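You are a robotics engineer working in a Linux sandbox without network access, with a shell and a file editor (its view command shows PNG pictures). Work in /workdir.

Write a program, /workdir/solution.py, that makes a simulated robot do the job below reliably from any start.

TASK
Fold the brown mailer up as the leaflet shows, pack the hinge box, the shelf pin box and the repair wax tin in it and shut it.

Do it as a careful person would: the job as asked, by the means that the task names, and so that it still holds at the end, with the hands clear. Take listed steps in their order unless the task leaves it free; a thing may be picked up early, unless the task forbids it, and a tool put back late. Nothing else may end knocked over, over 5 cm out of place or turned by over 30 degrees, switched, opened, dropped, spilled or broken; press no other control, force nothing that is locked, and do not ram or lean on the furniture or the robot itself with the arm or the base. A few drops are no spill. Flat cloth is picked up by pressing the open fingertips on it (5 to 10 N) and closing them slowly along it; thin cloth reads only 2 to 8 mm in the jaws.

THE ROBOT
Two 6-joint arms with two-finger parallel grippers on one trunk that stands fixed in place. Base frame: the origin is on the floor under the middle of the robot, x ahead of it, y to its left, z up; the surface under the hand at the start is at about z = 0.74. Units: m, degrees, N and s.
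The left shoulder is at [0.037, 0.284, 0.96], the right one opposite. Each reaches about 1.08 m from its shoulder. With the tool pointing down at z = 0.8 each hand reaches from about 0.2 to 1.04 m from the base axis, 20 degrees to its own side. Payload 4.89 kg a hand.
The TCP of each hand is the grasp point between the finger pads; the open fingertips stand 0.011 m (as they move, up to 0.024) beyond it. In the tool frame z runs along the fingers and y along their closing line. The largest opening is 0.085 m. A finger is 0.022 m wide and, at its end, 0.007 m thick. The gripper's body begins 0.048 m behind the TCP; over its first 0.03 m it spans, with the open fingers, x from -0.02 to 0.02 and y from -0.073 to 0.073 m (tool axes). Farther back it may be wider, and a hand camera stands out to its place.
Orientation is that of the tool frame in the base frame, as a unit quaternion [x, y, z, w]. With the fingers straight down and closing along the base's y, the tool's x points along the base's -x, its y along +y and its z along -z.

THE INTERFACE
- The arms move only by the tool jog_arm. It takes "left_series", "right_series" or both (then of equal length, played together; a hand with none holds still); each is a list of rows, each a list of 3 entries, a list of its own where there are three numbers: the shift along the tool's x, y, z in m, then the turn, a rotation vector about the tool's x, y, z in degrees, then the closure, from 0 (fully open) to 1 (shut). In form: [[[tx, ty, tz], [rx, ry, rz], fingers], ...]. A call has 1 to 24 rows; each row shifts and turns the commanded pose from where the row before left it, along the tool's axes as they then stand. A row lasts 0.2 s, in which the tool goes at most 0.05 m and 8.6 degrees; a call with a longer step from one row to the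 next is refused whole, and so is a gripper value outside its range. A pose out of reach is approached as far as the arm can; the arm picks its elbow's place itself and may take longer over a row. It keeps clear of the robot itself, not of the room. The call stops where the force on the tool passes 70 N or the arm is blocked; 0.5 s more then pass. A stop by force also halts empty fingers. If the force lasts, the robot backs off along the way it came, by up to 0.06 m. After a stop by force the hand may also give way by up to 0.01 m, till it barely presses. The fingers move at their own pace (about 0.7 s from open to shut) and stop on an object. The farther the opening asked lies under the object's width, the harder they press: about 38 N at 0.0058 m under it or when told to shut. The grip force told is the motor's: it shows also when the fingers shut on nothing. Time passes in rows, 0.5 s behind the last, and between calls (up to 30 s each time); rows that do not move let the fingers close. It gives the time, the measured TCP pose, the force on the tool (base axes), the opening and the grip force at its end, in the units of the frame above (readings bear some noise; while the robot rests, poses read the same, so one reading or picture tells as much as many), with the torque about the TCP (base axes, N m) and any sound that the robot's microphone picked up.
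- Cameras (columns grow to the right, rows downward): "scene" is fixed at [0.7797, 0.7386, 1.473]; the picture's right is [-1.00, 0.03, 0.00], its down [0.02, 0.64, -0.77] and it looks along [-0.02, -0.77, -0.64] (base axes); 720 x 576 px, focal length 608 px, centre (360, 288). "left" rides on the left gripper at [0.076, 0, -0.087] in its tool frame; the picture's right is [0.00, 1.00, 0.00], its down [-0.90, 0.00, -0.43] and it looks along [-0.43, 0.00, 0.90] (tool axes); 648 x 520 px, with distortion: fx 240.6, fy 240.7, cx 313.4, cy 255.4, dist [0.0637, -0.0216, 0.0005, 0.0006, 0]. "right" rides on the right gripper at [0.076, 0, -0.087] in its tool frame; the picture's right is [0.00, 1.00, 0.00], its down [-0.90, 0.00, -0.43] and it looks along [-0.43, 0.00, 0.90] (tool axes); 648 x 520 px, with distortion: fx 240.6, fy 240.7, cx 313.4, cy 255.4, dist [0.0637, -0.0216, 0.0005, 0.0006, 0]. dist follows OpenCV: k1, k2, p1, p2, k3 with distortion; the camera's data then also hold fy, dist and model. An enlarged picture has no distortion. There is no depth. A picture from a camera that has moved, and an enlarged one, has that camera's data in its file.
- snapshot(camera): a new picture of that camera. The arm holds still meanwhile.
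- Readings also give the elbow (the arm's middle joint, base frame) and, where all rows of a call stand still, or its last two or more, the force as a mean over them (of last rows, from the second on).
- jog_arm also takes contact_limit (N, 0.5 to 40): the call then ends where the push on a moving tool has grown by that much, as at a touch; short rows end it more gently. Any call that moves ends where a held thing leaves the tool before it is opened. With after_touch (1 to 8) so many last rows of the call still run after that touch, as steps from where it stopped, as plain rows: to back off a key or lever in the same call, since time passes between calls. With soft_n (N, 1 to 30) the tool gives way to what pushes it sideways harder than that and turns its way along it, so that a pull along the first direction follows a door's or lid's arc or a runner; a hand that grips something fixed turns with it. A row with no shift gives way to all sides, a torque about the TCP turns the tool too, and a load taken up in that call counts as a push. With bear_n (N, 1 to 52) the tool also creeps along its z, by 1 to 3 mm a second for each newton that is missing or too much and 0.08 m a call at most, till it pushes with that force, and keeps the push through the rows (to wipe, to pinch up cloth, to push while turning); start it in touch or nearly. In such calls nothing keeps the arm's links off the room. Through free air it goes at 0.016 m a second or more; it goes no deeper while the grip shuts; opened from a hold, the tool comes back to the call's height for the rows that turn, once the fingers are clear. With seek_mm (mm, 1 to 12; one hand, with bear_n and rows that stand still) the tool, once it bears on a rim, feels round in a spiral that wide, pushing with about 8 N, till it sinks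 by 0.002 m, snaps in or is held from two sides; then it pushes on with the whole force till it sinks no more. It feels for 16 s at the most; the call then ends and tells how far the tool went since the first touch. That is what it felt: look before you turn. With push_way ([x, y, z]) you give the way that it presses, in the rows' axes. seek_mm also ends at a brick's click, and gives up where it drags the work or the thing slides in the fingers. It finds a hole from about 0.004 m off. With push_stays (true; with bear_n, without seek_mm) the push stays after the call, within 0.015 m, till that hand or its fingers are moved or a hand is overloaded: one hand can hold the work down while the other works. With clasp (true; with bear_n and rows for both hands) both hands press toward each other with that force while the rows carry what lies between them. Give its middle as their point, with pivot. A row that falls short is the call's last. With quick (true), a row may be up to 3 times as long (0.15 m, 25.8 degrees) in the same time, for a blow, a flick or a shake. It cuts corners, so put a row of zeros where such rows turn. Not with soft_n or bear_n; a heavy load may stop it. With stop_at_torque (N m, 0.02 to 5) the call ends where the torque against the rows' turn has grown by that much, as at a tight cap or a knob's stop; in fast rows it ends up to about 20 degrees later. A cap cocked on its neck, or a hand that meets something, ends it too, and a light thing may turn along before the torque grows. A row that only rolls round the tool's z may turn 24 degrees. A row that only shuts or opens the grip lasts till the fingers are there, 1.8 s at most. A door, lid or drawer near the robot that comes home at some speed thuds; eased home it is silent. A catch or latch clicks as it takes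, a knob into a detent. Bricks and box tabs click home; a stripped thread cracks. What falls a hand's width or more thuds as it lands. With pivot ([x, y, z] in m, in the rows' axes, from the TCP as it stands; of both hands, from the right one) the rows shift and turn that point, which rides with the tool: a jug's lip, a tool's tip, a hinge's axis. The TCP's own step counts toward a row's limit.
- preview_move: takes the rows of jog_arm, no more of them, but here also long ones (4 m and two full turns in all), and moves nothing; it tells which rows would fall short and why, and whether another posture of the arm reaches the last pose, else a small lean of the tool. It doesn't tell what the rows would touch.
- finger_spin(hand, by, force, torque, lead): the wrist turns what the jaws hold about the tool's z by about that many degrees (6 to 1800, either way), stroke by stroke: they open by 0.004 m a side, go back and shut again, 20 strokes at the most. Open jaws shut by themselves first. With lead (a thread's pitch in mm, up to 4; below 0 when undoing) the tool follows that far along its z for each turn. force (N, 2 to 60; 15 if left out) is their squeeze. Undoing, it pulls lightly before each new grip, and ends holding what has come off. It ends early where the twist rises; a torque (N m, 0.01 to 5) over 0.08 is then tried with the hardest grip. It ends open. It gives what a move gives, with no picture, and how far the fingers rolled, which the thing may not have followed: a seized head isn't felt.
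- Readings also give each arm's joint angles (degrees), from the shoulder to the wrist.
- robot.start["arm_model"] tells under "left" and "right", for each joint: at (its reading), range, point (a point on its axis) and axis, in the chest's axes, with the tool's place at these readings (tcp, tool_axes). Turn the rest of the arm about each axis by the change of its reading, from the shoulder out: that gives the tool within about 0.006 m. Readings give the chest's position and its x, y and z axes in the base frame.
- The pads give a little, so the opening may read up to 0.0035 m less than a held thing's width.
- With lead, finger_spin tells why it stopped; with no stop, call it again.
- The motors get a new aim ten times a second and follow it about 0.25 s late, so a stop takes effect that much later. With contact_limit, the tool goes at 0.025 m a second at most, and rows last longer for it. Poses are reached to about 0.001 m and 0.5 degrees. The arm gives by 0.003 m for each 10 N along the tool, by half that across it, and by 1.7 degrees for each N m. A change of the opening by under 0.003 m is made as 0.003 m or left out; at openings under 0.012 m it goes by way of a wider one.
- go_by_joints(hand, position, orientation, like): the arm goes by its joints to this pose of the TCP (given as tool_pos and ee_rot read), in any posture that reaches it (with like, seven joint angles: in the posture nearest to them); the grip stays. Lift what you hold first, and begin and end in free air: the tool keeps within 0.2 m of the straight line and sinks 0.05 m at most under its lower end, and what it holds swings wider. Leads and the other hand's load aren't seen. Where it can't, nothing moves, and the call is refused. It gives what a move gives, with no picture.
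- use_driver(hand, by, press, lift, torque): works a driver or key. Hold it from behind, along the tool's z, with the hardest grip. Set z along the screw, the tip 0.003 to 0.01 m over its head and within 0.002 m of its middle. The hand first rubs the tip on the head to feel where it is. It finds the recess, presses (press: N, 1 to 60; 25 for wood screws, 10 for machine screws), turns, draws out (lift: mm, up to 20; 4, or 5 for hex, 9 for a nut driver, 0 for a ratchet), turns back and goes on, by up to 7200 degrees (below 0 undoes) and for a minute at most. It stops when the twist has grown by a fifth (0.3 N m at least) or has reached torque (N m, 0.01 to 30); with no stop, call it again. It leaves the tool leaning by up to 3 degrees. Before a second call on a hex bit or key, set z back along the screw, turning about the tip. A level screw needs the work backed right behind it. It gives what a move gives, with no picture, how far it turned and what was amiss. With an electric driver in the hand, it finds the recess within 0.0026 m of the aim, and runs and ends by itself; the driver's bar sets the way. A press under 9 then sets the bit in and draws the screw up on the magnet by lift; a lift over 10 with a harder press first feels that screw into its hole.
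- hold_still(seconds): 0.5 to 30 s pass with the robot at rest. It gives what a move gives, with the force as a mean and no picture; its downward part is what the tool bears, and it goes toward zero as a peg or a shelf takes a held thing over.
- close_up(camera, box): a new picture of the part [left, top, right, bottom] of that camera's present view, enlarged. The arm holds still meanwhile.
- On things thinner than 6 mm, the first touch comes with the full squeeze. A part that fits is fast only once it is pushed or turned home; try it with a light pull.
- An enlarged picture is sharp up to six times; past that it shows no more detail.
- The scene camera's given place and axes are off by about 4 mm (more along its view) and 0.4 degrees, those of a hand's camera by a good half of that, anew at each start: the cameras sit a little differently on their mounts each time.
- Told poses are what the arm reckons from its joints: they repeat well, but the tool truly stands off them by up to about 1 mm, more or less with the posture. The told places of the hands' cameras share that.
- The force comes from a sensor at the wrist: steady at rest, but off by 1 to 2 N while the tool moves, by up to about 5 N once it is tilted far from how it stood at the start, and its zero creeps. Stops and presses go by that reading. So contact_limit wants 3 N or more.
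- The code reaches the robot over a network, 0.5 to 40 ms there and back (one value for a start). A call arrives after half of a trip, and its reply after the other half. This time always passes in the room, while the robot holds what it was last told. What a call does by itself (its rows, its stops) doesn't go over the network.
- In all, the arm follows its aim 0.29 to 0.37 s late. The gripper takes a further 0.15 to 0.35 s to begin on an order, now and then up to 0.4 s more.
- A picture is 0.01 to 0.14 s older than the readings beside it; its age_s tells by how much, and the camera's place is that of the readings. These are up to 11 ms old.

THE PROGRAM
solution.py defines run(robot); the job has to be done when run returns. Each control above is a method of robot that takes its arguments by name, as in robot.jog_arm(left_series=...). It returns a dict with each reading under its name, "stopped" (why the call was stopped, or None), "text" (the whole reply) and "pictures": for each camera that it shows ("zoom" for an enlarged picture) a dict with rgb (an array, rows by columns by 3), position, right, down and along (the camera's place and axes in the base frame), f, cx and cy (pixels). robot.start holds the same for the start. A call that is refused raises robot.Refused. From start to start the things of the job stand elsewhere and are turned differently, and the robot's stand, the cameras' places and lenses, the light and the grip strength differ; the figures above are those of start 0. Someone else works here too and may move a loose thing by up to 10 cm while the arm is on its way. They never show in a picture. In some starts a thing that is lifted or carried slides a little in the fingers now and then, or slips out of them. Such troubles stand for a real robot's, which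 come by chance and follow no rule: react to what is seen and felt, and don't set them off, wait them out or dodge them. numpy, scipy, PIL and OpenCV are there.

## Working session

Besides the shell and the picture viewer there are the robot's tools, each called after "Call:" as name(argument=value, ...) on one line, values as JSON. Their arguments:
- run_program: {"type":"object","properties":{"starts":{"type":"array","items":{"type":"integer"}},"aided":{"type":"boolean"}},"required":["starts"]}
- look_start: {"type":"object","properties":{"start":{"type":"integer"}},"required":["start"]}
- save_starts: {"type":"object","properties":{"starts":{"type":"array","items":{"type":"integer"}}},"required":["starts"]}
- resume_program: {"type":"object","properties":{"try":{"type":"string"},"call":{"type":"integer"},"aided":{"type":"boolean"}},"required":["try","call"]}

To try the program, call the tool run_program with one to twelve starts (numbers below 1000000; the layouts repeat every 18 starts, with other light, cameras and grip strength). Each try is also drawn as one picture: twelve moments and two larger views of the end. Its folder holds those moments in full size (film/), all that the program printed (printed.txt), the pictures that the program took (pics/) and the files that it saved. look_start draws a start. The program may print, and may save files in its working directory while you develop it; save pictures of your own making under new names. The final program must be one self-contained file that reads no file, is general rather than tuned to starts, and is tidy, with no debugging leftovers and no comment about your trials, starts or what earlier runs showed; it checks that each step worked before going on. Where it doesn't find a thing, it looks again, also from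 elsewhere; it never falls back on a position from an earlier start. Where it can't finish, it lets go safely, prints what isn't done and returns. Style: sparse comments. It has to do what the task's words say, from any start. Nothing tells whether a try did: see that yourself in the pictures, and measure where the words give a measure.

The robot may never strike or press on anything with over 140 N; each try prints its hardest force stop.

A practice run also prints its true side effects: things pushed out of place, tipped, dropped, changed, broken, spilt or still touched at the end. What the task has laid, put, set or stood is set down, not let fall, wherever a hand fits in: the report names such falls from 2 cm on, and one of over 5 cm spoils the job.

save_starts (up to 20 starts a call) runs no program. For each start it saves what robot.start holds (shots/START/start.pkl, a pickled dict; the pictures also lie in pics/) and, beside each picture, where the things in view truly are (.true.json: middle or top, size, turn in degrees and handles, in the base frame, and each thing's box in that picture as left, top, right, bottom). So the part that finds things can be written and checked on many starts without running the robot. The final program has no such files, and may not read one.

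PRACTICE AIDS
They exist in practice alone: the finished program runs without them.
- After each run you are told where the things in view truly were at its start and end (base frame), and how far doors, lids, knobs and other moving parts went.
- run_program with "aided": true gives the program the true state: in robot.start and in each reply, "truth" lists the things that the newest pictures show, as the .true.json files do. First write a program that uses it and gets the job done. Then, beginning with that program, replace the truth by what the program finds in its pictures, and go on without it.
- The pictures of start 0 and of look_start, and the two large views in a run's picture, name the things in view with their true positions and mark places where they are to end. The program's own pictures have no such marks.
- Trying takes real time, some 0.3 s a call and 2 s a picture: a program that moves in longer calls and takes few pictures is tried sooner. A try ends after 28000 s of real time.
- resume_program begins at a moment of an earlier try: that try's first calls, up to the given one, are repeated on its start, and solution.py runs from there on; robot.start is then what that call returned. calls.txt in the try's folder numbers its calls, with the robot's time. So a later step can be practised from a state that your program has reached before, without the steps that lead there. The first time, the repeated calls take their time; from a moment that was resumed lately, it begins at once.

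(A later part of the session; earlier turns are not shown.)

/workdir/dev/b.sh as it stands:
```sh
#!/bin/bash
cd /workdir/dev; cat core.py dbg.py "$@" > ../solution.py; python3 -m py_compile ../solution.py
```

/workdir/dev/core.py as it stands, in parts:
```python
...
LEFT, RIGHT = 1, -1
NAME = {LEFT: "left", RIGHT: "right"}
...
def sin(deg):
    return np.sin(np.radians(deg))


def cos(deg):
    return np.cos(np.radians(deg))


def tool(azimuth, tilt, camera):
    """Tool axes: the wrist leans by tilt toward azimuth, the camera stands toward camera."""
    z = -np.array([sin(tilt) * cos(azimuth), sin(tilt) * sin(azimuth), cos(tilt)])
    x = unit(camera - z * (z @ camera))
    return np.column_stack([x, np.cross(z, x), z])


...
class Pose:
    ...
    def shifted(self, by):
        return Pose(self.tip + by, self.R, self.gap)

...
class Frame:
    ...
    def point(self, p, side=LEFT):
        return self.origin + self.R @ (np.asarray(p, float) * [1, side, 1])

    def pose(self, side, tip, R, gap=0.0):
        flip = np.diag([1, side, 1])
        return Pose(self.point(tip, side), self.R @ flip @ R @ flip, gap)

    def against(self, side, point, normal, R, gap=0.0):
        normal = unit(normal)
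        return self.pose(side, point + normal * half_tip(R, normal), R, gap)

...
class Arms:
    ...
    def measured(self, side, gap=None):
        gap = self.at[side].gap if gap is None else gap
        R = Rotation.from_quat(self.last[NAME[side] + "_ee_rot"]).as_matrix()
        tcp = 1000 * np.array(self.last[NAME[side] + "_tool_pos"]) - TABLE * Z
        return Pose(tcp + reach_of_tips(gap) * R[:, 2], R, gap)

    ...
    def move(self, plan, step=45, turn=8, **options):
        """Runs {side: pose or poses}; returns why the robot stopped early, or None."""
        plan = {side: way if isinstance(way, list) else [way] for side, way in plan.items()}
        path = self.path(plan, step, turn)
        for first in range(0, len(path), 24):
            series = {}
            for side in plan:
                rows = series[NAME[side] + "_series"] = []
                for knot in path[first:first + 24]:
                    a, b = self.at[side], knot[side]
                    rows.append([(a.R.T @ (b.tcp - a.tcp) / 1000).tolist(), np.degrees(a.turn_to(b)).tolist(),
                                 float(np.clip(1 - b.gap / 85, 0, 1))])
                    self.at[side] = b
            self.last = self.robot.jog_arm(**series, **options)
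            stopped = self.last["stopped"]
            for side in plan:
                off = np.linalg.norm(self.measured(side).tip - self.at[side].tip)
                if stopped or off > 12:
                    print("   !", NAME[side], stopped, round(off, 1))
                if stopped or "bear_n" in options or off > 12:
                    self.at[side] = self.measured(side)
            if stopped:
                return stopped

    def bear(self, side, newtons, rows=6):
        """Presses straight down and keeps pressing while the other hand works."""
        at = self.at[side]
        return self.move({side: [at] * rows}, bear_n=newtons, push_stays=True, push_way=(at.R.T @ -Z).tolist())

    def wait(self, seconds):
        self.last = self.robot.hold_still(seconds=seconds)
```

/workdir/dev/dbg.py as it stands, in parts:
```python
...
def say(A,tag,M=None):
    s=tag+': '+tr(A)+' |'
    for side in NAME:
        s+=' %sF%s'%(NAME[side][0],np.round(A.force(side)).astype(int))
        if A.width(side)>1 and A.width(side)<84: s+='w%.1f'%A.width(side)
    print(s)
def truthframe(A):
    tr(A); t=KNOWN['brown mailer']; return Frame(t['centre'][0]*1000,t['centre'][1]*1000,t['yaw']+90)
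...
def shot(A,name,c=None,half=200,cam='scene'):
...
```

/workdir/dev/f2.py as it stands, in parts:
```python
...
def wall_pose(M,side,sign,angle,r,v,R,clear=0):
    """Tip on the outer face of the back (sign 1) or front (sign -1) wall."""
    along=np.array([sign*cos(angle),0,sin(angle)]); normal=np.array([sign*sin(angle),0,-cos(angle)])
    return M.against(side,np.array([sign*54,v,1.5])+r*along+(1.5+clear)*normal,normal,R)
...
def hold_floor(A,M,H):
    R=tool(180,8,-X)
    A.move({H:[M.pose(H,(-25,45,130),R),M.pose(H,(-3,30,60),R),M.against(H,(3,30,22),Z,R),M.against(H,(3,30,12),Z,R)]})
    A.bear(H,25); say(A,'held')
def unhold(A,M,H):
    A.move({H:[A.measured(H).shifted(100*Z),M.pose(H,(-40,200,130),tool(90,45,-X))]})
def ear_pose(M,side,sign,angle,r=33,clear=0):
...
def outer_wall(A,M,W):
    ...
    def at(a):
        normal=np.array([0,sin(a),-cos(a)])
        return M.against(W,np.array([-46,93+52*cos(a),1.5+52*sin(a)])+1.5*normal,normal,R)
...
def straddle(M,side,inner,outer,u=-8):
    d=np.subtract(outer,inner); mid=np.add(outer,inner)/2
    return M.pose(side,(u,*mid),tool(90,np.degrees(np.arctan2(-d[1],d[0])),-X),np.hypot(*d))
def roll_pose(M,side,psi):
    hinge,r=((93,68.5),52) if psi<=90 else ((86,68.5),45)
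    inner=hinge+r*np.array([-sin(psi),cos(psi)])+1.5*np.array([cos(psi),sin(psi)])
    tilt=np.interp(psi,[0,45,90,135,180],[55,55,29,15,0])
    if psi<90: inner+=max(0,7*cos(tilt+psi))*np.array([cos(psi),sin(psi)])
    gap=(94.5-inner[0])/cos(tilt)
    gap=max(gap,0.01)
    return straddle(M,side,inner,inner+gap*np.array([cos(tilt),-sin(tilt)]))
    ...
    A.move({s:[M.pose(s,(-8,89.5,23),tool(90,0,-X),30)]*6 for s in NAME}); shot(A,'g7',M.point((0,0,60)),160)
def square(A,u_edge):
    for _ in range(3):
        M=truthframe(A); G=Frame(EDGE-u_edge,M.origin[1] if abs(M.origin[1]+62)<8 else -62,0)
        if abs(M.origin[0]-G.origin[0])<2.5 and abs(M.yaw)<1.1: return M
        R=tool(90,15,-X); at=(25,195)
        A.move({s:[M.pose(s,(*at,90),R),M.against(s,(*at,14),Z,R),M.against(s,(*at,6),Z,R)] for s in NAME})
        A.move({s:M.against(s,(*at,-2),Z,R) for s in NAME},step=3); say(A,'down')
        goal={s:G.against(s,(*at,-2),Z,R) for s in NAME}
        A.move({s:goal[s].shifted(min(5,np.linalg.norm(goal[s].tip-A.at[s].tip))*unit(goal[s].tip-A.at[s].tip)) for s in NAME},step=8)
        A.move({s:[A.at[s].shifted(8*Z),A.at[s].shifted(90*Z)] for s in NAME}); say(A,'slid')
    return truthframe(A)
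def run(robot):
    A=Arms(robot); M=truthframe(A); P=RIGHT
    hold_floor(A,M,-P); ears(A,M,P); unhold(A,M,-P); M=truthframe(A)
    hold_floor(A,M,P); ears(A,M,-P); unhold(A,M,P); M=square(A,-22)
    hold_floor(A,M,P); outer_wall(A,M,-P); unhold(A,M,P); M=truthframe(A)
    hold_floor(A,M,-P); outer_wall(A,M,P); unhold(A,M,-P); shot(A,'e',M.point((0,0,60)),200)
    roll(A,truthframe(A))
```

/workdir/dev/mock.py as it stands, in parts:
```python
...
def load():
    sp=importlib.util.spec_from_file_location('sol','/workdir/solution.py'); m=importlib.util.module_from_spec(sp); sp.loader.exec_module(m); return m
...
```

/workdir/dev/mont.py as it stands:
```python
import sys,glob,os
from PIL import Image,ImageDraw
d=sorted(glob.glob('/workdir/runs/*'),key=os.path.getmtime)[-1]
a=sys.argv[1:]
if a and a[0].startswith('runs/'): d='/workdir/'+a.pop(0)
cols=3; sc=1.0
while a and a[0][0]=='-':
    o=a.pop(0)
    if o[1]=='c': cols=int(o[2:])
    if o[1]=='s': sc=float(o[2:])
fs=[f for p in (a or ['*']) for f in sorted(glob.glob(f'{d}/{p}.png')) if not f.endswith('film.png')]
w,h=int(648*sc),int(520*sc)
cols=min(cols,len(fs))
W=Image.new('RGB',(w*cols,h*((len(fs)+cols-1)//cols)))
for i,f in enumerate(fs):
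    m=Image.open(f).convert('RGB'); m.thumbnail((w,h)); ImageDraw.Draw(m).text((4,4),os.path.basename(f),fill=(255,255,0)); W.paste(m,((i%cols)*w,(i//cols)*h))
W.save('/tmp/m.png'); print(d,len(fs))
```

Call:
resume_program(try="runs/023_start0", call=122, aided=true)

```text
start 0: the program ran to its end; ended at 268 s after 10 calls; force stops 0; side effects: none; picture: runs/024_start0/film.png
truly, at the start (base frame, m): brown mailer middle [0.694, -0.069, 0.741], turned -90.0 degrees; hinge box middle [0.736, -0.416, 0.749], turned -179.0 degrees; brown mailer inside top [0.698, -0.069, 0.743], turned -90.0 degrees; shelf pin box middle [0.815, -0.347, 0.748], turned -83.0 degrees; repair wax tin middle [0.722, 0.277, 0.748], turned -57.0 degrees; brown mailer left inner wall middle [0.695, 0.131, 0.741], turned to 0.0 degrees (shut 90.0, open 0.0); brown mailer left wall top middle [0.695, 0.095, 0.741], turned to 0.0 degrees (shut 90.0, open 0.0); brown mailer left outer wall middle [0.695, 0.058, 0.741], turned to -0.0 degrees (shut 90.0, open 0.0); brown mailer left front ear middle [0.608, 0.045, 0.741], turned to -0.0 degrees (shut 90.0, open 0.0); brown mailer left back ear middle [0.781, 0.045, 0.741], turned to 0.0 degrees (shut 90.0, open 0.0); brown mailer front wall middle [0.607, -0.069, 0.741], turned to -0.0 degrees (shut 90.0, open 0.0); brown mailer right inner wall middle [0.694, -0.269, 0.741], turned to 0.0 degrees (shut 90.0, open 0.0); brown mailer left lid wing middle [0.868, 0.038, 0.741], turned to 0.0 degrees (shut 90.0, open 0.0); brown mailer right wall top middle [0.694, -0.233, 0.741], turned to 0.0 degrees (shut 90.0, open 0.0); brown mailer back wall middle [0.782, -0.069, 0.741], turned to -0.0 degrees (shut 90.0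, open 0.0); brown mailer right outer wall middle [0.694, -0.196, 0.741], turned to -0.0 degrees (shut 90.0, open 0.0)
truly, at the end (base frame, m): brown mailer middle [0.607, -0.074, 0.741], turned -91.0 degrees; hinge box middle [0.736, -0.416, 0.749], turned -179.0 degrees; brown mailer inside top [0.611, -0.074, 0.743], turned -91.0 degrees; shelf pin box middle [0.815, -0.347, 0.748], turned -83.0 degrees; repair wax tin middle [0.722, 0.277, 0.748], turned -57.0 degrees; brown mailer right wall top middle [0.605, -0.208, 0.798], turned to 49.4 degrees (shut 90.0, open 0.0); brown mailer right inner wall middle [0.605, -0.175, 0.809], turned to 65.0 degrees (shut 90.0, open 0.0); brown mailer right lid wing middle [0.679, -0.181, 0.859], turned to 0.8 degrees (shut 90.0, open 0.0); brown mailer right outer wall middle [0.605, -0.188, 0.768], turned to 51.8 degrees (shut 90.0, open 0.0); brown mailer right front ear middle [0.574, -0.163, 0.775], turned to 89.4 degrees (shut 90.0, open 0.0); brown mailer left wall top middle [0.608, 0.017, 0.809], turned to 76.2 degrees (shut 90.0, open 0.0); brown mailer left lid wing middle [0.682, 0.032, 0.859], turned to 0.0 degrees (shut 90.0, open 0.0); brown mailer right back ear middle [0.639, -0.167, 0.776], turned to 83.6 degrees (shut 90.0, open 0.0); brown mailer left front ear middle [0.577, 0.017, 0.775], turned to 89.5 degrees (shut 90.0, open 0.0); brown mailer left outer wall middle [0.608, 0.02, 0.775], turned to 89.7 degrees (shut 90.0, open 0.0); brown mailer left inner wall middle [0.608, 0.013, 0.777], turned to 103.0 degrees (shut 90.0, open 0.0)
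truly, parts that move: brown mailer left inner wall turns from 90 (shut) to 0 (open) degrees: 0 at the start, -0.2 to 110.9 on the way, 103 at the end; brown mailer left wall top turns from 90 (shut) to 0 (open) degrees: 0 at the start, -0.2 to 88.3 on the way, 76.2 at the end; brown mailer left outer wall turns from 90 (shut) to 0 (open) degrees: -0 at the start, -0 to 90.6 on the way, 89.7 at the end; brown mailer left front ear turns from 90 (shut) to 0 (open) degrees: -0 at the start, -42.1 to 167.5 on the way, 89.5 at the end; brown mailer left back ear turns from 90 (shut) to 0 (open) degrees: 0 at the start, -33.3 to 144.8 on the way, 89.5 at the end; brown mailer front wall turns from 90 (shut) to 0 (open) degrees: -0 at the start, -0 to 95.9 on the way, 87.7 at the end; brown mailer right inner wall turns from 90 (shut) to 0 (open) degrees: 0 at the start, 0 to 112 on the way, 65 at the end; brown mailer left lid wing turns from 90 (shut) to 0 (open) degrees: 0 at the start, 0 to 0 on the way, 0 at the end
start: M(607,-61,2) y-1 t1 F=88 Lbe=90 Lfe=90 Li=103 Lo=90 Lt=76 Rbe=90 Rfe=90 Ri=112 Ro=90 Rt=68 | lF[0 0 0]w30.4 rF[0 0 1]w46.8
[h0]: M(607,-61,2) y-1 t1 F=88 Lbe=90 Lfe=90 Li=103 Lo=90 Lt=76 Rbe=90 Rfe=90 Ri=112 Ro=90 Rt=68 | lF[0 0 0]w30.4 rF[0 0 1]w46.8
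[h1]: M(607,-61,2) y-1 t1 F=88 Lbe=90 Lfe=90 Li=103 Lo=90 Lt=76 Rbe=90 Rfe=90 Ri=112 Ro=90 Rt=68 | lF[0 0 0]w30.4 rF[0 0 1]w46.8
60: M(607,-67,0) y-1 t0 F=88 Lbe=90 Lfe=90 Li=103 Lo=90 Lt=76 Rbe=89 Rfe=89 Ri=89 Ro=88 Rt=67 | lF[0 0 0]w60.5 rF[0 1 1]w60.8
0.2 ['stopped', 'text', 't', 'left_tool_pos', 'left_ee_rot', 'left_contact_force', 'left_mean force', 'left_moment', 'left_width', 'left_grip_force', 'left_joint angles', 'left_elbow', 'right_tool_pos', 'right_ee_rot', 'right_contact_force', 'right_mean force', 'right_moment', 'right_width', 'right_grip_force', 'right_joint angles', 'right_elbow', "left joints allow a turn about the tool's z of", "right joints allow a turn about the tool's z of", 'chest position', 'chest axes', 'truth', 'pictures']
[h2]: M(607,-67,0) y-1 t0 F=88 Lbe=90 Lfe=90 Li=103 Lo=90 Lt=76 Rbe=89 Rfe=89 Ri=89 Ro=88 Rt=67 | lF[0 0 0]w60.5 rF[0 1 1]w60.8
up30: M(606,-82,0) y1 t0 Lbe=90 Lfe=90 Li=103 Lo=90 Lt=76 Rbe=88 Rfe=89 Ri=70 Ro=83 Rt=54 | lF[0 0 0]w60.5 rF[0 0 0]w60.8
up100: M(607,-74,0) y-1 t0 Lbe=90 Lfe=90 Li=103 Lo=90 Lt=76 Rbe=84 Rfe=89 Ri=65 Rt=49 | lF[ 0  0 -1]w60.5 rF[0 0 1]w60.5
[h3]: M(607,-74,0) y-1 t0 Lbe=90 Lfe=90 Li=103 Lo=90 Lt=76 Rbe=84 Rfe=89 Ri=65 Rt=49 | lF[ 0  0 -1]w60.5 rF[0 0 1]w60.5
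[h4]: M(607,-74,0) y-1 t0 Lbe=90 Lfe=90 Li=103 Lo=90 Lt=76 Rbe=84 Rfe=89 Ri=65 Rt=49 | lF[ 0  0 -1]w60.5 rF[0 0 1]w60.5
[h5]: M(607,-74,0) y-1 t0 Lfe=90 Li=103 Lo=90 Lt=76 Rbe=84 Rfe=89 Ri=65 Ro=52 Rt=49 | lF[ 0  0 -1]w30.4 rF[0 0 0]w30.1
```

```bash
cd /workdir/dev; python3 mont.py -c3 'h*'
```

```text
/workdir/runs/024_start0 6
```

View /tmp/m.png

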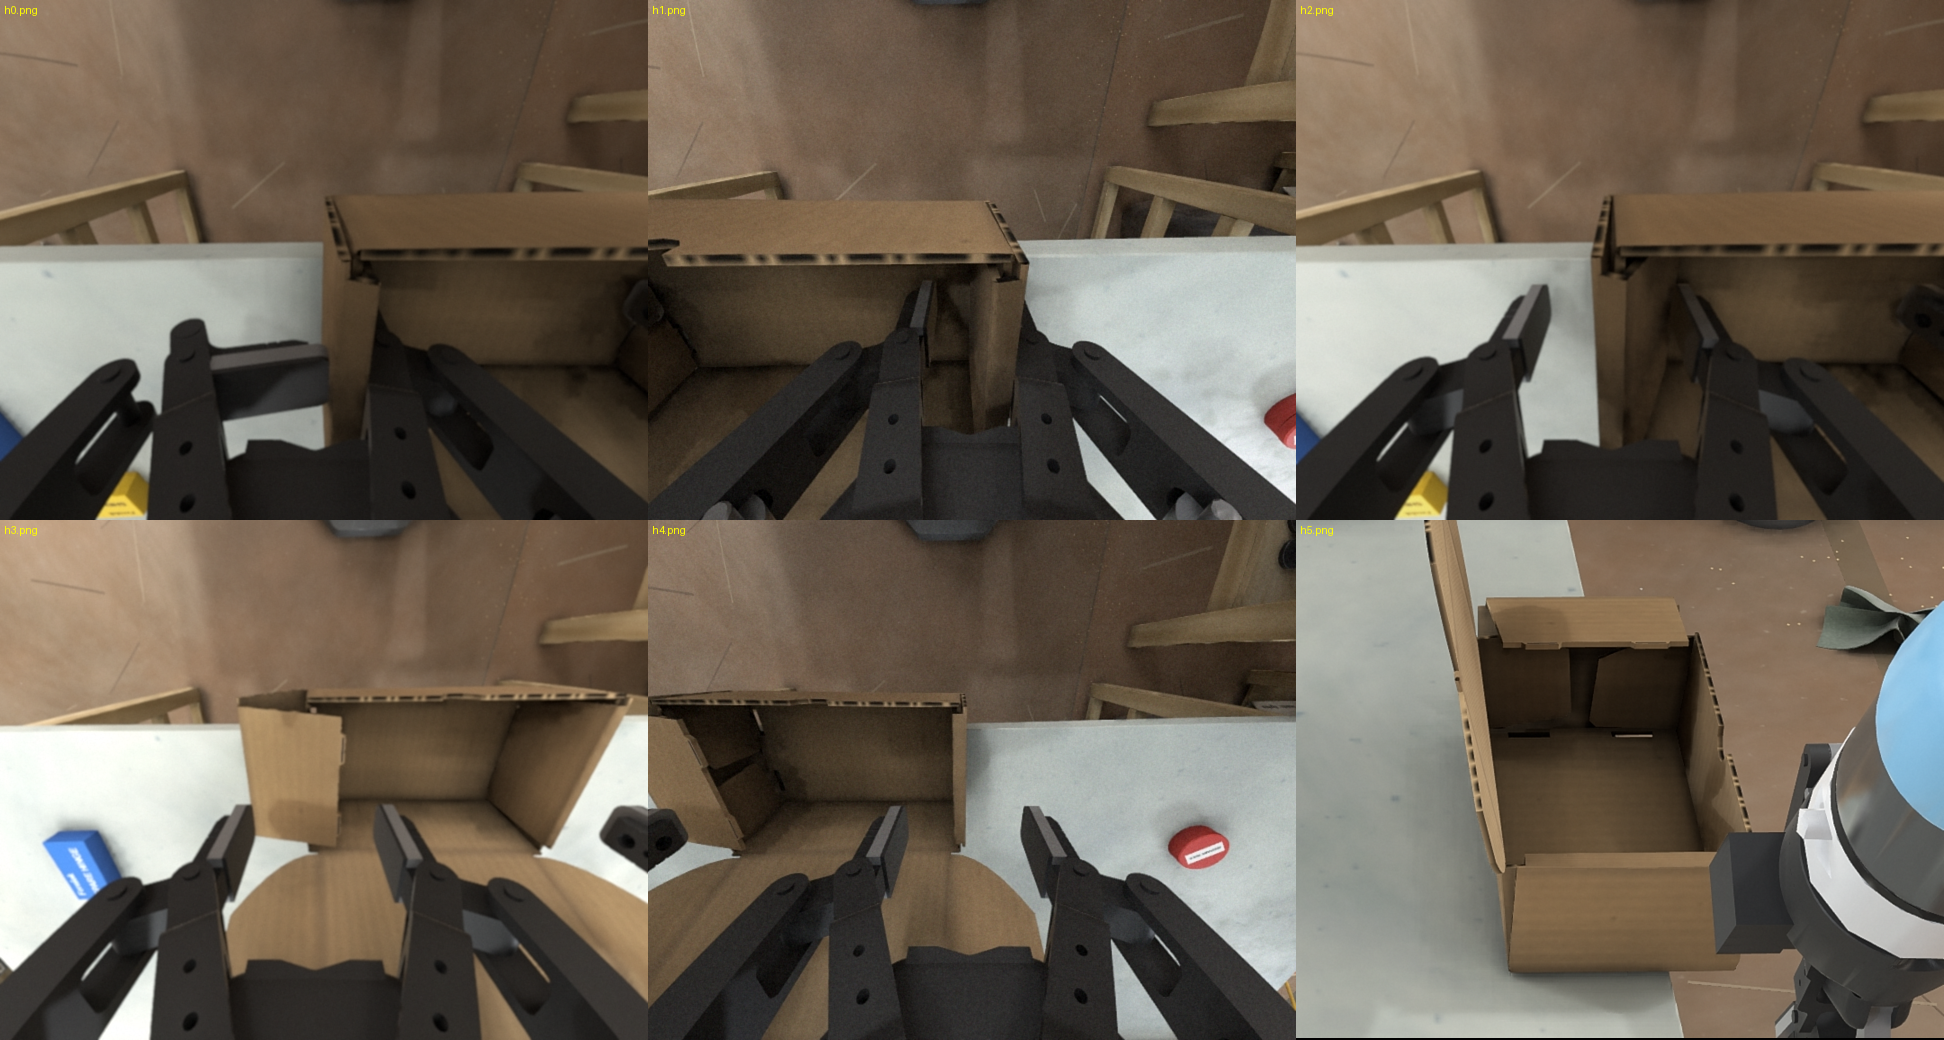

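```bash
cd /workdir/dev; python3 - <<'EOF'
s=open('core.py').read()
old=s[s.index("            stopped = self.last[\"stopped\"]\n"):s.index("    def bear(")]
new='''            stopped = self.last["stopped"]
            for side in plan:
                now, force = self.measured(side), self.force(side)
                off = np.linalg.norm(now.tip - self.at[side].tip)
                if stopped:
                    self.at[side] = now
                elif "bear_n" in options:
                    self.at[side] = now.shifted(-force[2] / 2.2 * Z)
                elif np.linalg.norm(force) < 3.5 and off > 2:
                    print("   ! resync", NAME[side], np.round(now.tip - self.at[side].tip, 1))
                    self.at[side] = now
            if stopped:
                print("   !", stopped)
                return stopped

'''
s=s.replace(old,new); open('core.py','w').write(s)
s=open('f2.py').read()
a=s.index('def roll_pose'); b=s.index('def square')
s=s[:a]+'''def roll_pose(M,side,psi,shut=False):
    hinge,r=((93,68.5),52) if psi<=90 else ((86,68.5),45)
    normal=np.array([cos(psi),sin(psi)])
    tilt=np.interp(psi,[0,25,45,70,90,110,135,180],[55,55,48,35,27,20,13,0])
    inner=hinge+r*np.array([-sin(psi),cos(psi)])+(1.5+max(0,7*cos(tilt+psi))*(psi<90))*normal
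    outer_v=np.interp(psi,[90,115,160,180],[106,97,96,95.5])
    gap=0.01 if shut else 75 if psi<90 else (outer_v-inner[0])/cos(tilt)
    return straddle(M,side,inner,inner+gap*np.array([cos(tilt),-sin(tilt)]))
def roll(A,M):
    R=tool(90,55,-X)
    def up(s,a): return M.against(s,np.array([-8,93+115*cos(a),1.5+115*sin(a)]),np.array([0,sin(a),-cos(a)]),R)
    A.move({s:[M.pose(s,(-8,260,130),R),M.pose(s,(-8,250,45),R),up(s,22)] for s in NAME})
    A.move({s:[up(s,a) for a in range(28,91,6)]+[roll_pose(M,s,p,True) for p in (5,15,25)] for s in NAME}); shot(A,'f1',M.point((0,0,60)),200)
    A.move({s:roll_pose(M,s,25) for s in NAME},step=4); say(A,'opened'); shot(A,'f2',cam='right')
    for a,b in ((25,60),(60,90),(90,120),(120,150),(150,170),(170,180)):
        A.move({s:[roll_pose(M,s,p) for p in np.arange(a+5,b+1,5)] for s in NAME}); shot(A,'g%03d'%b,cam='right')
    for gap in (8,4):
        A.move({s:[M.pose(s,(-8,89.5,23),tool(90,0,-X),gap)]*3 for s in NAME}); say(A,'pinch')
    A.move({s:[M.pose(s,(-8,89.5,23),tool(90,0,-X),40)]*4 for s in NAME}); shot(A,'g7',M.point((0,0,60)),160)
def right_walls(A,M,W):
    R=tool(55,55,Z)
    A.move({W:[M.pose(W,(60,200,70),tool(70,55,-X)),M.pose(W,(110,150,45),R),wall_pose(M,W,1,80,45,68,R,12)]})
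    A.move({W:[wall_pose(M,W,1,93,45,68,R)]},step=5); say(A,'back')
    A.move({W:[wall_pose(M,W,1,80,45,68,R,12),M.pose(W,(110,150,45),R),M.pose(W,(60,200,70),tool(70,55,-X))]})
    R=tool(140,50,-Z)
    A.move({W:[M.pose(W,(-20,200,90),tool(110,40,-X)),M.pose(W,(-100,130,50),R),wall_pose(M,W,-1,80,45,68,R,12)]})
    A.move({W:[wall_pose(M,W,-1,93,45,68,R)]},step=5); say(A,'front')
    A.move({W:[wall_pose(M,W,-1,80,45,68,R,12),M.pose(W,(-100,130,50),R),M.pose(W,(-20,200,100),tool(110,40,-X))]}); shot(A,'r',M.point((0,0,60)),200)
'''+s[b:]
a=s.index('def run(')
s=s[:a]+'''def run(robot):
    A=Arms(robot); M=truthframe(A); P=RIGHT
    if type(robot).__name__=='Mock': hold_floor(A,M,P); A.move({-P:M.pose(-P,(0,185,70),tool(90,52,-X))}); shot(A,'0')
    right_walls(A,M,-P); unhold(A,M,P); M=square(A,-22)
    hold_floor(A,M,P); outer_wall(A,M,-P); unhold(A,M,P); M=truthframe(A)
    hold_floor(A,M,-P); outer_wall(A,M,P); unhold(A,M,-P); shot(A,'e',M.point((0,0,60)),200)
    roll(A,truthframe(A))
'''
s=s.replace("    A.move({H:[A.measured(H).shifted(100*Z),M.pose(H,(-40,200,130),tool(90,45,-X))]})","    A.move({H:A.measured(H).shifted(100*Z)}); A.move({H:M.pose(H,(-40,200,130),tool(90,45,-X))})")
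open('f2.py','w').write(s)
EOF
./b.sh f2.py; python3 mock.py 2>&1 | cut -c1-200; python3 mock.py all 2>&1 | cut -c1-200
```

```text
--- edge 583 y -69
    0           ik 0(3l) hands 152(3gg) table 49(1r) fore 116(1r) lim 50(3lj2) dq 7(3l) trunk 367(1r) elbow 114(3l)
    r           ik 0(4l) hands 59(8gg) table 49(4r) fore 120(4r) lim 26(9lj2) dq 15(4l) trunk 146(7l) elbow 138(9l)
    d2          ik 0(12r) hands 83(29gg) table 25(26l) fore 120(24r) lim 26(30lj2) dq 10(30l) trunk 125(26l) elbow 138(30l)
BAD d0          ik 0(35r) hands 80(38gg) table 25(35r) fore 120(31r) lim 16(39rj2) dq 16(35r) trunk 113(35r) elbow 148(39r)
    e           ik 0(40l) hands 203(40gg) table 116(40l) fore 122(40l) lim 31(40rj2) dq 9(41l) trunk 319(40r) elbow 133(40r)
    f1          ik 0(42r) hands 140(43gg) table 39(42l) fore 171(42r) lim 46(42rj2) dq 14(42r) trunk 358(42r) elbow 118(42r)
    f2          ik 0(44r) hands 138(44gg) table 57(44l) fore 182(44r) lim 48(44rj2) dq 1(44r) trunk 363(44l) elbow 116(44r)
    g060        ik 0(45r) hands 87(45gg) table 59(45l) fore 174(45r) lim 48(45rj2) dq 3(45l) trunk 366(45l) elbow 116(45r)
    g090        ik 0(46r) hands 68(46gg) table 63(46l) fore 160(46r) lim 50(46rj2) dq 3(46l) trunk 384(46l) elbow 114(46r)
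    g120        ik 0(47r) hands 60(47gg) table 63(47l) fore 147(47r) lim 53(47rj2) dq 2(47r) trunk 393(47l) elbow 111(47r)
    g150        ik 0(48r) hands 60(48gg) table 60(48l) fore 135(48r) lim 55(48rj2) dq 1(48r) trunk 397(48r) elbow 109(48r)
    g170        ik 0(49r) hands 57(49gg) table 60(49l) fore 126(49r) lim 57(49rj2) dq 1(49r) trunk 398(49r) elbow 107(49r)
    g180        ik 0(50l) hands 56(50gg) table 62(50l) fore 122(50r) lim 58(50rj2) dq 1(50r) trunk 400(50r) elbow 106(50r)
    g7          ik 0(53r) hands 49(53gg) table 61(51l) fore 122(52r) lim 58(53rj2) dq 0(53r) trunk 399(53r) elbow 106(53r)
    end         ik 0() hands 999() table 999() fore 999() lim 999() dq 0() trunk 999() elbow 0()
calls 53 rows 345
--- edge 575 y -40
BAD d0          ik 0(35r) hands 80(38gg) table 25(35r) fore 120(31r) lim 17(39rj2) dq 16(35r) trunk 107(35r) elbow 147(39r)
calls 53 rows 353
--- edge 635 y -40
calls 53 rows 353
--- edge 635 y 1
calls 53 rows 371
--- edge 575 y 130
BAD 0           ik 0(3l) hands 8(1rw3-g) table 49(1r) fore 116(1r) lim 51(3lj2) dq 9(3l) trunk 373(1r) elbow 113(3l)
BAD r           ik 0(7l) hands 59(8gg) table 49(4r) fore 122(4r) lim 11(9lj2) dq 14(9l) trunk 128(9l) elbow 153(9l)
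BAD d2          ik 0(29l) hands -27(27rw3-g) table 25(29l) fore 122(27r) lim 10(29lj2) dq 17(33l) trunk 90(29l) elbow 154(29l)
calls 56 rows 431
--- edge 635 y 130
BAD 0           ik 0(3l) hands -29(1rw3-g) table 49(1r) fore 116(1r) lim 60(3lj2) dq 8(3l) trunk 422(1r) elbow 104(3l)
BAD d2          ik 0(33l) hands -27(27rw3-g) table 25(29l) fore 122(27r) lim 20(29lj2) dq 14(33l) trunk 150(29l) elbow 144(29l)
calls 56 rows 431
```

Call:
resume_program(try="runs/023_start0", call=75, aided=true)

```text
start 0: the program ran to its end; ended at 270 s after 55 calls; force stops 0; side effects: spares right inner is still touched; spares left inner is still touched; picture: runs/025_start0/film.png
truly, at the start (base frame, m): brown mailer middle [0.694, -0.069, 0.741], turned -90.0 degrees; hinge box middle [0.736, -0.416, 0.749], turned -179.0 degrees; brown mailer inside top [0.698, -0.069, 0.743], turned -90.0 degrees; shelf pin box middle [0.815, -0.347, 0.748], turned -83.0 degrees; repair wax tin middle [0.722, 0.277, 0.748], turned -57.0 degrees; brown mailer left inner wall middle [0.695, 0.131, 0.741], turned to 0.0 degrees (shut 90.0, open 0.0); brown mailer left wall top middle [0.695, 0.095, 0.741], turned to 0.0 degrees (shut 90.0, open 0.0); brown mailer left outer wall middle [0.695, 0.058, 0.741], turned to -0.0 degrees (shut 90.0, open 0.0); brown mailer left front ear middle [0.608, 0.045, 0.741], turned to -0.0 degrees (shut 90.0, open 0.0); brown mailer left back ear middle [0.781, 0.045, 0.741], turned to 0.0 degrees (shut 90.0, open 0.0); brown mailer front wall middle [0.607, -0.069, 0.741], turned to -0.0 degrees (shut 90.0, open 0.0); brown mailer right inner wall middle [0.694, -0.269, 0.741], turned to 0.0 degrees (shut 90.0, open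 0.0); brown mailer left lid wing middle [0.868, 0.038, 0.741], turned to 0.0 degrees (shut 90.0, open 0.0); brown mailer right wall top middle [0.694, -0.233, 0.741], turned to 0.0 degrees (shut 90.0, open 0.0); brown mailer back wall middle [0.782, -0.069, 0.741], turned to -0.0 degrees (shut 90.0, open 0.0); brown mailer right outer wall middle [0.694, -0.196, 0.741], turned to -0.0 degrees (shut 90.0, open 0.0)
truly, at the end (base frame, m): brown mailer middle [0.607, -0.067, 0.741], turned -91.0 degrees; hinge box middle [0.736, -0.416, 0.749], turned -179.0 degrees; brown mailer inside top [0.611, -0.067, 0.743], turned -91.0 degrees; shelf pin box middle [0.815, -0.347, 0.748], turned -83.0 degrees; repair wax tin middle [0.722, 0.277, 0.748], turned -57.0 degrees; brown mailer right outer wall middle [0.604, -0.161, 0.775], turned to 88.8 degrees (shut 90.0, open 0.0); brown mailer left outer wall middle [0.609, 0.027, 0.775], turned to 88.9 degrees (shut 90.0, open 0.0); brown mailer left inner wall middle [0.608, 0.008, 0.778], turned to 68.8 degrees (shut 90.0, open 0.0); brown mailer right inner wall middle [0.605, -0.144, 0.778], turned to 76.9 degrees (shut 90.0, open 0.0); brown mailer left wall top middle [0.608, 0.024, 0.809], turned to 89.1 degrees (shut 90.0, open 0.0); brown mailer right wall top middle [0.605, -0.158, 0.809], turned to 84.5 degrees (shut 90.0, open 0.0); brown mailer left front ear middle [0.579, 0.024, 0.773], turned to 89.4 degrees (shut 90.0, open 0.0); brown mailer right front ear middle [0.575, -0.156, 0.773], turned to 89.4 degrees (shut 90.0, open 0.0); brown mailer right back ear middle [0.637, -0.158, 0.775], turned to 89.3 degrees (shut 90.0, open 0.0); brown mailer left back ear middle [0.641, 0.023, 0.775], turned to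 89.3 degrees (shut 90.0, open 0.0); brown mailer front wall middle [0.553, -0.066, 0.775], turned to 91.1 degrees (shut 90.0, open 0.0)
truly, parts that move: brown mailer left inner wall turns from 90 (shut) to 0 (open) degrees: 0 at the start, -0.2 to 75.9 on the way, 68.8 at the end; brown mailer left wall top turns from 90 (shut) to 0 (open) degrees: 0 at the start, -0.1 to 96.5 on the way, 89.1 at the end; brown mailer left outer wall turns from 90 (shut) to 0 (open) degrees: -0 at the start, -0 to 90.5 on the way, 88.9 at the end; brown mailer left front ear turns from 90 (shut) to 0 (open) degrees: -0 at the start, -42.1 to 167.5 on the way, 89.4 at the end; brown mailer left back ear turns from 90 (shut) to 0 (open) degrees: 0 at the start, -33.3 to 144.8 on the way, 89.3 at the end; brown mailer front wall turns from 90 (shut) to 0 (open) degrees: -0 at the start, -0 to 95.9 on the way, 91.1 at the end; brown mailer right inner wall turns from 90 (shut) to 0 (open) degrees: 0 at the start, 0 to 86 on the way, 76.9 at the end; brown mailer left lid wing turns from 90 (shut) to 0 (open) degrees: 0 at the start, 0 to 0.7 on the way, 0.7 at the end
25]
   ! resync right [ -1.6   0.7 -11.3]
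down: M(630,-69,1) y-5 t0 Lbe=82 Lfe=96 Rbe=84 Rfe=90 | lF[-3  0  9] rF[-1  0  7]
slid: M(606,-68,0) y-1 t0 Lbe=82 Rbe=84 Rfe=90 | lF[ 0 -1  0] rF[0 0 0]
held: M(606,-68,0) y-1 t0 B=90 F=92 Lbe=82 Lfe=96 Rbe=84 Rfe=90 lid=-8 | lF[ 0 -1  0] rF[-5 -3 24]
wall 85: M(607,-68,0) y-2 t0 B=87 F=92 Lbe=89 Lfe=96 Lo=84 Rbe=84 Rfe=90 lid=-8 | lF[ 0  0 -2] rF[-3 -2 25]
[d2]: M(607,-68,0) y-2 t0 B=87 F=92 Lbe=82 Lfe=96 Rbe=84 Rfe=90 lid=-8 | lF[ 0 -1 -1] rF[-2 -3 26]
held: M(607,-68,0) y-2 t0 B=87 F=92 Lbe=82 Lfe=96 Lo=38 Rbe=84 Rfe=90 lid=-8 | lF[-5  4 25] rF[1 0 0]
wall 85: M(609,-69,0) y-1 t0 B=86 F=92 Lbe=82 Lfe=96 Lo=38 Rbe=89 Rfe=90 Ro=86 lid=-8 | lF[-2  2 24] rF[-3 -2 -2]
[d0]: M(609,-69,0) y-1 t0 B=86 F=92 Lbe=82 Lfe=96 Lo=38 Rbe=84 Rfe=90 lid=-8 | lF[-3  2 26] rF[ 0 -1 -1]
[e]: M(608,-69,0) y-1 t0 Lbe=82 Lfe=96 Lo=38 Rfe=90 Ro=39 | lF[ 1 -1  0] rF[ 1 -1 -1]
   ! resync right [-0.2 -1.4  1.5]
[f1]: M(591,-70,9) y0 t9 Lbe=92 Lfe=96 Li=13 Lo=90 Lt=16 Rfe=90 Ri=13 Ro=90 Rt=17 | lF[0 2 1] rF[ 0 -3  0]
opened: M(607,-70,0) y-1 t0 Lbe=91 Lfe=96 Li=10 Lo=90 Lt=13 Rbe=90 Rfe=90 Ri=11 Ro=90 Rt=15 | lF[1 1 1]w75.6 rF[ 0 -2  1]w76.0
[f2]: M(607,-70,0) y-1 t0 Lbe=91 Lfe=96 Li=10 Lo=90 Lt=13 Rbe=90 Rfe=90 Ri=11 Ro=90 Rt=15 | lF[1 1 1]w75.6 rF[ 0 -2  1]w76.0
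[g060]: M(607,-70,1) y-1 t0 Lbe=92 Lfe=96 Li=13 Lo=90 Lt=46 Rbe=90 Rfe=90 Ri=13 Ro=90 Rt=48 | lF[0 0 1]w75.6 rF[ 1 -1  2]w76.0
[g090]: M(607,-70,0) y-1 t0 F=92 Lbe=90 Lfe=96 Li=23 Lo=90 Lt=69 Rbe=90 Rfe=90 Ri=22 Ro=90 Rt=69 | lF[1 0 2]w73.2 rF[ 1 -1  2]w73.2
[g120]: M(606,-69,0) y-1 t0 F=91 Lbe=90 Lfe=96 Li=24 Lo=90 Lt=94 Rbe=90 Rfe=90 Ri=25 Ro=90 Rt=93 | lF[ 0 -1  1]w52.4 rF[1 1 2]w52.1
[g150]: M(606,-68,0) y-1 t0 F=91 Lbe=90 Lfe=95 Li=50 Lo=90 Lt=96 Rbe=90 Rfe=90 Ri=52 Ro=90 Rt=96 | lF[ 0 -1  1]w35.3 rF[0 1 2]w34.7
[g170]: M(606,-68,0) y-1 t0 F=91 Lbe=89 Lfe=90 Li=66 Lo=89 Lt=96 Rbe=89 Rfe=90 Ri=66 Ro=89 Rt=96 | lF[ 0 -4  5]w22.3 rF[1 6 5]w22.9
[g180]: M(606,-68,0) y-1 t0 F=91 Lbe=89 Lfe=90 Li=67 Lo=89 Lt=95 Rbe=89 Rfe=90 Ri=68 Ro=89 Rt=95 | lF[  0 -14   5]w22.0 rF[ 0 14  7]w22.3
pinch: M(606,-68,0) y-1 t0 F=91 Lbe=89 Lfe=90 Li=68 Lo=89 Lt=94 Rbe=89 Rfe=90 Ri=69 Ro=89 Rt=94 | lF[ -1 -13   6]w21.7 rF[ 1 13  7]w22.0
pinch: M(606,-68,0) y-1 t0 F=91 Lbe=89 Lfe=89 Li=76 Lo=89 Lt=89 Rbe=89 Rfe=89 Ri=86 Ro=89 Rt=82 | lF[ -1 -11   8]w20.5 rF[ 0  8 10]w18.3
[g7]: M(607,-67,0) y-1 t0 F=91 Lbe=89 Lfe=89 Li=69 Lo=89 Lt=89 Rbe=89 Rfe=89 Ri=77 Ro=89 Rt=84 | lF[ 1 -2  0]w40.3 rF[0 1 2]w40.3
```

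```bash
cd /workdir; grep -v jog runs/025_start0/calls.txt | tail -14| tr '\n' ';'; head -5 runs/025_start0/printed.txt; cd dev; sed -n '/^def straddle/,/^def roll(/p' f2.py | head -n -1 > /tmp/rp.py; cat > x1.py <<'EOF'
def run(robot):
    A=Arms(robot); M=truthframe(A); say(A,'start')
    def P(s,vi,vo,w,tilt): return M.pose(s,(-8,(vi+vo)/2,w),tool(90,tilt,-X),vo-vi)
    A.move({s:[P(s,58,96,22,3),P(s,62,96,12,-5)] for s in NAME},step=5); say(A,'low')
    for vi,tilt in ((68,-5),(74,-2),(80,1),(86,3)):
        A.move({s:[P(s,vi,95,12,tilt)]*2 for s in NAME},step=5); say(A,'vi %d g%.0f %.0f'%(vi,A.last['left_grip_force'],A.last['right_grip_force']))
    A.move({s:[M.pose(s,(-8,89.5,12),tool(90,2,-X),0)]*3 for s in NAME}); say(A,'pinch g%.0f %.0f'%(A.last['left_grip_force'],A.last['right_grip_force']))
    A.move({s:[M.pose(s,(-8,89.5,14),tool(90,0,-X),40)]*4 for s in NAME}); shot(A,'g7',M.point((0,0,60)),160)
EOF
./b.sh /tmp/rp.py x1.py
```

```text
75 172.3 s close_up;82 189.4 s close_up;96 217.7 s close_up;106 238.2 s close_up;109 241.7 s close_up;112 247.4 s close_up;114 250.3 s snapshot;116 252.7 s snapshot;118 255.4 s snapshot;120 258.0 s snapshot;122 260.7 s snapshot;124 263.0 s snapshot;126 264.9 s snapshot;130 269.7 s close_up;back: M(630,-69,0) y-5 t0 B=92 F=88 Lbe=82 Lfe=96 Rbe=84 Rfe=90 lid=-8 | lF[2 0 0] rF[-3 -3 26]
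front: M(630,-69,0) y-5 t0 B=92 F=92 Lbe=82 Lfe=96 Rbe=84 Rfe=90 lid=-8 | lF[-2  0  0] rF[-3 -3 26]
[r]: M(630,-69,0) y-5 t0 B=92 F=92 Lbe=82 Lfe=96 Rbe=84 Rfe=90 lid=-8 | lF[0 0 0] rF[-3  0 25]
   ! resync right [ -1.6   0.7 -11.3]
down: M(630,-69,1) y-5 t0 Lbe=82 Lfe=96 Rbe=84 Rfe=90 | lF[-3  0  9] rF[-1  0  7]
```

Call:
resume_program(try="runs/025_start0", call=121, aided=true)

```text
start 0: the program ran to its end; ended at 272 s after 8 calls; force stops 0; side effects: none; picture: runs/026_start0/film.png
truly, at the start (base frame, m): brown mailer middle [0.694, -0.069, 0.741], turned -90.0 degrees; hinge box middle [0.736, -0.416, 0.749], turned -179.0 degrees; brown mailer inside top [0.698, -0.069, 0.743], turned -90.0 degrees; shelf pin box middle [0.815, -0.347, 0.748], turned -83.0 degrees; repair wax tin middle [0.722, 0.277, 0.748], turned -57.0 degrees; brown mailer left inner wall middle [0.695, 0.131, 0.741], turned to 0.0 degrees (shut 90.0, open 0.0); brown mailer left wall top middle [0.695, 0.095, 0.741], turned to 0.0 degrees (shut 90.0, open 0.0); brown mailer left outer wall middle [0.695, 0.058, 0.741], turned to -0.0 degrees (shut 90.0, open 0.0); brown mailer left front ear middle [0.608, 0.045, 0.741], turned to -0.0 degrees (shut 90.0, open 0.0); brown mailer left back ear middle [0.781, 0.045, 0.741], turned to 0.0 degrees (shut 90.0, open 0.0); brown mailer front wall middle [0.607, -0.069, 0.741], turned to -0.0 degrees (shut 90.0, open 0.0); brown mailer right inner wall middle [0.694, -0.269, 0.741], turned to 0.0 degrees (shut 90.0, open 0.0); brown mailer left lid wing middle [0.868, 0.038, 0.741], turned to 0.0 degrees (shut 90.0, open 0.0); brown mailer right wall top middle [0.694, -0.233, 0.741], turned to 0.0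 degrees (shut 90.0, open 0.0); brown mailer back wall middle [0.782, -0.069, 0.741], turned to -0.0 degrees (shut 90.0, open 0.0); brown mailer right outer wall middle [0.694, -0.196, 0.741], turned to -0.0 degrees (shut 90.0, open 0.0)
truly, at the end (base frame, m): brown mailer middle [0.607, -0.068, 0.741], turned -91.0 degrees; hinge box middle [0.736, -0.416, 0.749], turned -179.0 degrees; brown mailer inside top [0.611, -0.068, 0.743], turned -91.0 degrees; shelf pin box middle [0.815, -0.347, 0.748], turned -83.0 degrees; repair wax tin middle [0.722, 0.277, 0.748], turned -57.0 degrees; brown mailer left inner wall middle [0.608, 0.019, 0.777], turned to 102.6 degrees (shut 90.0, open 0.0); brown mailer right inner wall middle [0.605, -0.154, 0.777], turned to 98.5 degrees (shut 90.0, open 0.0); brown mailer left outer wall middle [0.608, 0.026, 0.775], turned to 89.7 degrees (shut 90.0, open 0.0); brown mailer right outer wall middle [0.605, -0.161, 0.775], turned to 89.7 degrees (shut 90.0, open 0.0); brown mailer right front ear middle [0.576, -0.157, 0.773], turned to 89.5 degrees (shut 90.0, open 0.0); brown mailer left front ear middle [0.579, 0.023, 0.773], turned to 89.5 degrees (shut 90.0, open 0.0); brown mailer left wall top middle [0.608, 0.022, 0.809], turned to 76.6 degrees (shut 90.0, open 0.0); brown mailer right wall top middle [0.605, -0.158, 0.809], turned to 80.8 degrees (shut 90.0, open 0.0); brown mailer left back ear middle [0.639, 0.022, 0.774], turned to 89.5 degrees (shut 90.0, open 0.0); brown mailer right back ear middle [0.636, -0.158, 0.774], turned to 89.5 degrees (shut 90.0, open 0.0); brown mailer front wall middle [0.553, -0.067, 0.775], turned to 91.0 degrees (shut 90.0, open 0.0)
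truly, parts that move: brown mailer left inner wall turns from 90 (shut) to 0 (open) degrees: 0 at the start, 0 to 110.2 on the way, 102.6 at the end; brown mailer left wall top turns from 90 (shut) to 0 (open) degrees: 0 at the start, -0.1 to 97.9 on the way, 76.6 at the end; brown mailer left outer wall turns from 90 (shut) to 0 (open) degrees: -0 at the start, -0 to 90.5 on the way, 89.7 at the end; brown mailer left front ear turns from 90 (shut) to 0 (open) degrees: -0 at the start, -0 to 95.8 on the way, 89.5 at the end; brown mailer left back ear turns from 90 (shut) to 0 (open) degrees: 0 at the start, 0 to 92.5 on the way, 89.5 at the end; brown mailer front wall turns from 90 (shut) to 0 (open) degrees: -0 at the start, -0 to 92.5 on the way, 91 at the end; brown mailer right inner wall turns from 90 (shut) to 0 (open) degrees: 0 at the start, 0 to 100.2 on the way, 98.5 at the end; brown mailer left lid wing turns from 90 (shut) to 0 (open) degrees: 0 at the start, 0 to 0.7 on the way, 0.7 at the end
start: M(606,-68,0) y-1 t0 F=91 Lbe=90 Lfe=95 Li=50 Lo=90 Lt=96 Rbe=90 Rfe=90 Ri=52 Ro=90 Rt=96 | lF[ 0 -1  1]w35.3 rF[0 1 2]w34.7
low: M(607,-69,0) y-1 t0 F=91 Lbe=90 Lfe=94 Li=61 Lo=90 Lt=98 Rbe=90 Rfe=91 Ri=60 Ro=90 Rt=98 | lF[-1  6  9]w34.4 rF[-2 -9  6]w36.3
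vi 68 g9 10: M(607,-68,0) y-1 t0 F=91 Lbe=92 Lfe=95 Li=78 Lo=90 Lt=86 Rbe=93 Rfe=95 Ri=78 Ro=90 Rt=86 | lF[2 8 8]w28.8 rF[-1 -7  5]w29.1
   ! stopped in row 2 (left hand): the held thing left the tool; the commanded pose is now the measured one
vi 74 g2 5: M(607,-68,1) y-1 t0 F=91 Lbe=90 Lfe=92 Li=95 Lo=90 Lt=75 Rbe=90 Rfe=91 Ri=92 Ro=90 Rt=77 | lF[1 0 1]w19.5 rF[0 0 1]w20.5
   ! stopped in row 2 (right hand): the held thing left the tool; the commanded pose is now the measured one
vi 80 g5 0: M(607,-68,0) y-1 t0 F=91 Lbe=90 Lfe=90 Li=106 Lo=90 Lt=70 Rbe=90 Rfe=90 Ri=100 Ro=90 Rt=79 | lF[ 0 -1  1]w13.6 rF[0 0 1]w15.5
vi 86 g12 18: M(607,-68,1) y-1 t0 F=91 Lbe=90 Lfe=90 Li=110 Lo=90 Lt=70 Rbe=90 Rfe=90 Ri=100 Ro=90 Rt=80 | lF[ 2 -4  2]w10.5 rF[-1  3  1]w10.9
   ~ heard: click, click
pinch g34 34: M(607,-67,1) y-1 t0 F=91 Lbe=90 Lfe=90 Li=107 Lo=90 Lt=73 Rbe=90 Rfe=90 Ri=100 Ro=90 Rt=81 | lF[0 2 1]w9.3 rF[ 1 -2  1]w9.6
[g7]: M(607,-68,0) y-1 t0 F=91 Lbe=90 Lfe=90 Li=103 Lo=90 Lt=77 Rbe=90 Rfe=90 Ri=98 Ro=90 Rt=81 | lF[1 0 0]w40.3 rF[0 0 0]w40.3
```

```bash
cd /workdir/dev; python3 - <<'EOF'
import json,glob
for n in range(18):
    d=json.load(open(f'/workdir/shots/{n}/pics/000_scene.true.json')); d=d if isinstance(d,list) else d['things']
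    print(n,[(x['name'][:5],[round(v*1000) for v in x['centre'][:2]],[round(v*1000) for v in x['size']],round(x['yaw'])) for x in d if x['name'] in('brown mailer','hinge box','shelf pin box','repair wax tin')])
EOF
```

```text
0 [('brown', [694, -69], [186, 108, 3], -90), ('hinge', [736, -416], [85, 42, 19], -179), ('shelf', [815, -347], [60, 38, 17], -83), ('repai', [722, 277], [49, 49, 17], -57)]
1 [('brown', [765, 59], [186, 108, 3], -98), ('hinge', [708, -312], [85, 42, 19], -159), ('shelf', [829, -246], [60, 38, 17], -110), ('repai', [724, 410], [49, 49, 17], -106)]
2 [('brown', [748, -52], [186, 108, 3], -65), ('hinge', [771, -334], [85, 42, 19], -112), ('shelf', [884, -322], [60, 38, 17], -120), ('repai', [782, 356], [49, 49, 17], -122)]
3 [('brown', [765, 82], [186, 108, 3], -56), ('hinge', [722, -293], [85, 42, 19], 91), ('shelf', [833, -335], [60, 38, 17], -65), ('repai', [726, 361], [49, 49, 17], -69)]
4 [('brown', [761, 145], [186, 108, 3], -124), ('hinge', [750, -184], [85, 42, 19], 131), ('shelf', [864, -168], [60, 38, 17], -58), ('repai', [785, 487], [49, 49, 17], -115)]
5 [('brown', [756, 64], [186, 108, 3], -53), ('hinge', [722, -223], [85, 42, 19], -93), ('shelf', [810, -190], [60, 38, 17], -71), ('repai', [772, 451], [49, 49, 17], -87)]
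6 [('brown', [752, 25], [186, 108, 3], -103), ('hinge', [727, -299], [85, 42, 19], -26), ('shelf', [854, -289], [60, 38, 17], -93), ('repai', [772, 395], [49, 49, 17], -70)]
7 [('brown', [767, 144], [186, 108, 3], -121), ('hinge', [675, -210], [85, 42, 19], 158), ('shelf', [803, -228], [60, 38, 17], -110), ('repai', [781, 414], [49, 49, 17], -76)]
8 [('brown', [759, 26], [186, 108, 3], -120), ('hinge', [763, -322], [85, 42, 19], 155), ('shelf', [887, -273], [60, 38, 17], -83), ('repai', [814, 386], [49, 49, 17], -93)]
9 [('brown', [730, 34], [186, 108, 3], -68), ('hinge', [700, -248], [85, 42, 19], 155), ('shelf', [836, -264], [60, 38, 17], -98), ('repai', [723, 375], [49, 49, 17], -58)]
10 [('brown', [750, 65], [186, 108, 3], -101), ('hinge', [730, -240], [85, 42, 19], -95), ('shelf', [885, -269], [60, 38, 17], -71), ('repai', [769, 367], [49, 49, 17], -94)]
11 [('brown', [730, 19], [186, 108, 3], -88), ('hinge', [714, -334], [85, 42, 19], -46), ('shelf', [849, -306], [60, 38, 17], -106), ('repai', [723, 352], [49, 49, 17], -93)]
12 [('brown', [761, -34], [186, 108, 3], -113), ('hinge', [720, -329], [85, 42, 19], 80), ('shelf', [801, -320], [60, 38, 17], -103), ('repai', [784, 372], [49, 49, 17], -115)]
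13 [('brown', [763, -30], [186, 108, 3], -125), ('hinge', [715, -341], [85, 42, 19], -145), ('shelf', [816, -347], [60, 38, 17], -78), ('repai', [757, 265], [49, 49, 17], -56)]
14 [('brown', [766, -57], [186, 108, 3], -76), ('hinge', [673, -356], [85, 42, 19], -101), ('shelf', [820, -344], [60, 38, 17], -92), ('repai', [739, 365], [49, 49, 17], -58)]
15 [('brown', [745, 177], [186, 108, 3], -86), ('hinge', [710, -186], [85, 42, 19], 33), ('shelf', [847, -217], [60, 38, 17], -115), ('repai', [744, 463], [49, 49, 17], -105)]
16 [('brown', [804, 219], [186, 108, 3], -37), ('hinge', [721, -233], [85, 42, 19], -145), ('shelf', [876, -173], [60, 38, 17], -84), ('repai', [789, 508], [49, 49, 17], -94)]
17 [('brown', [752, 131], [186, 108, 3], -105), ('hinge', [722, -279], [85, 42, 19], -173), ('shelf', [852, -197], [60, 38, 17], -90), ('repai', [719, 460], [49, 49, 17], -86)]
```

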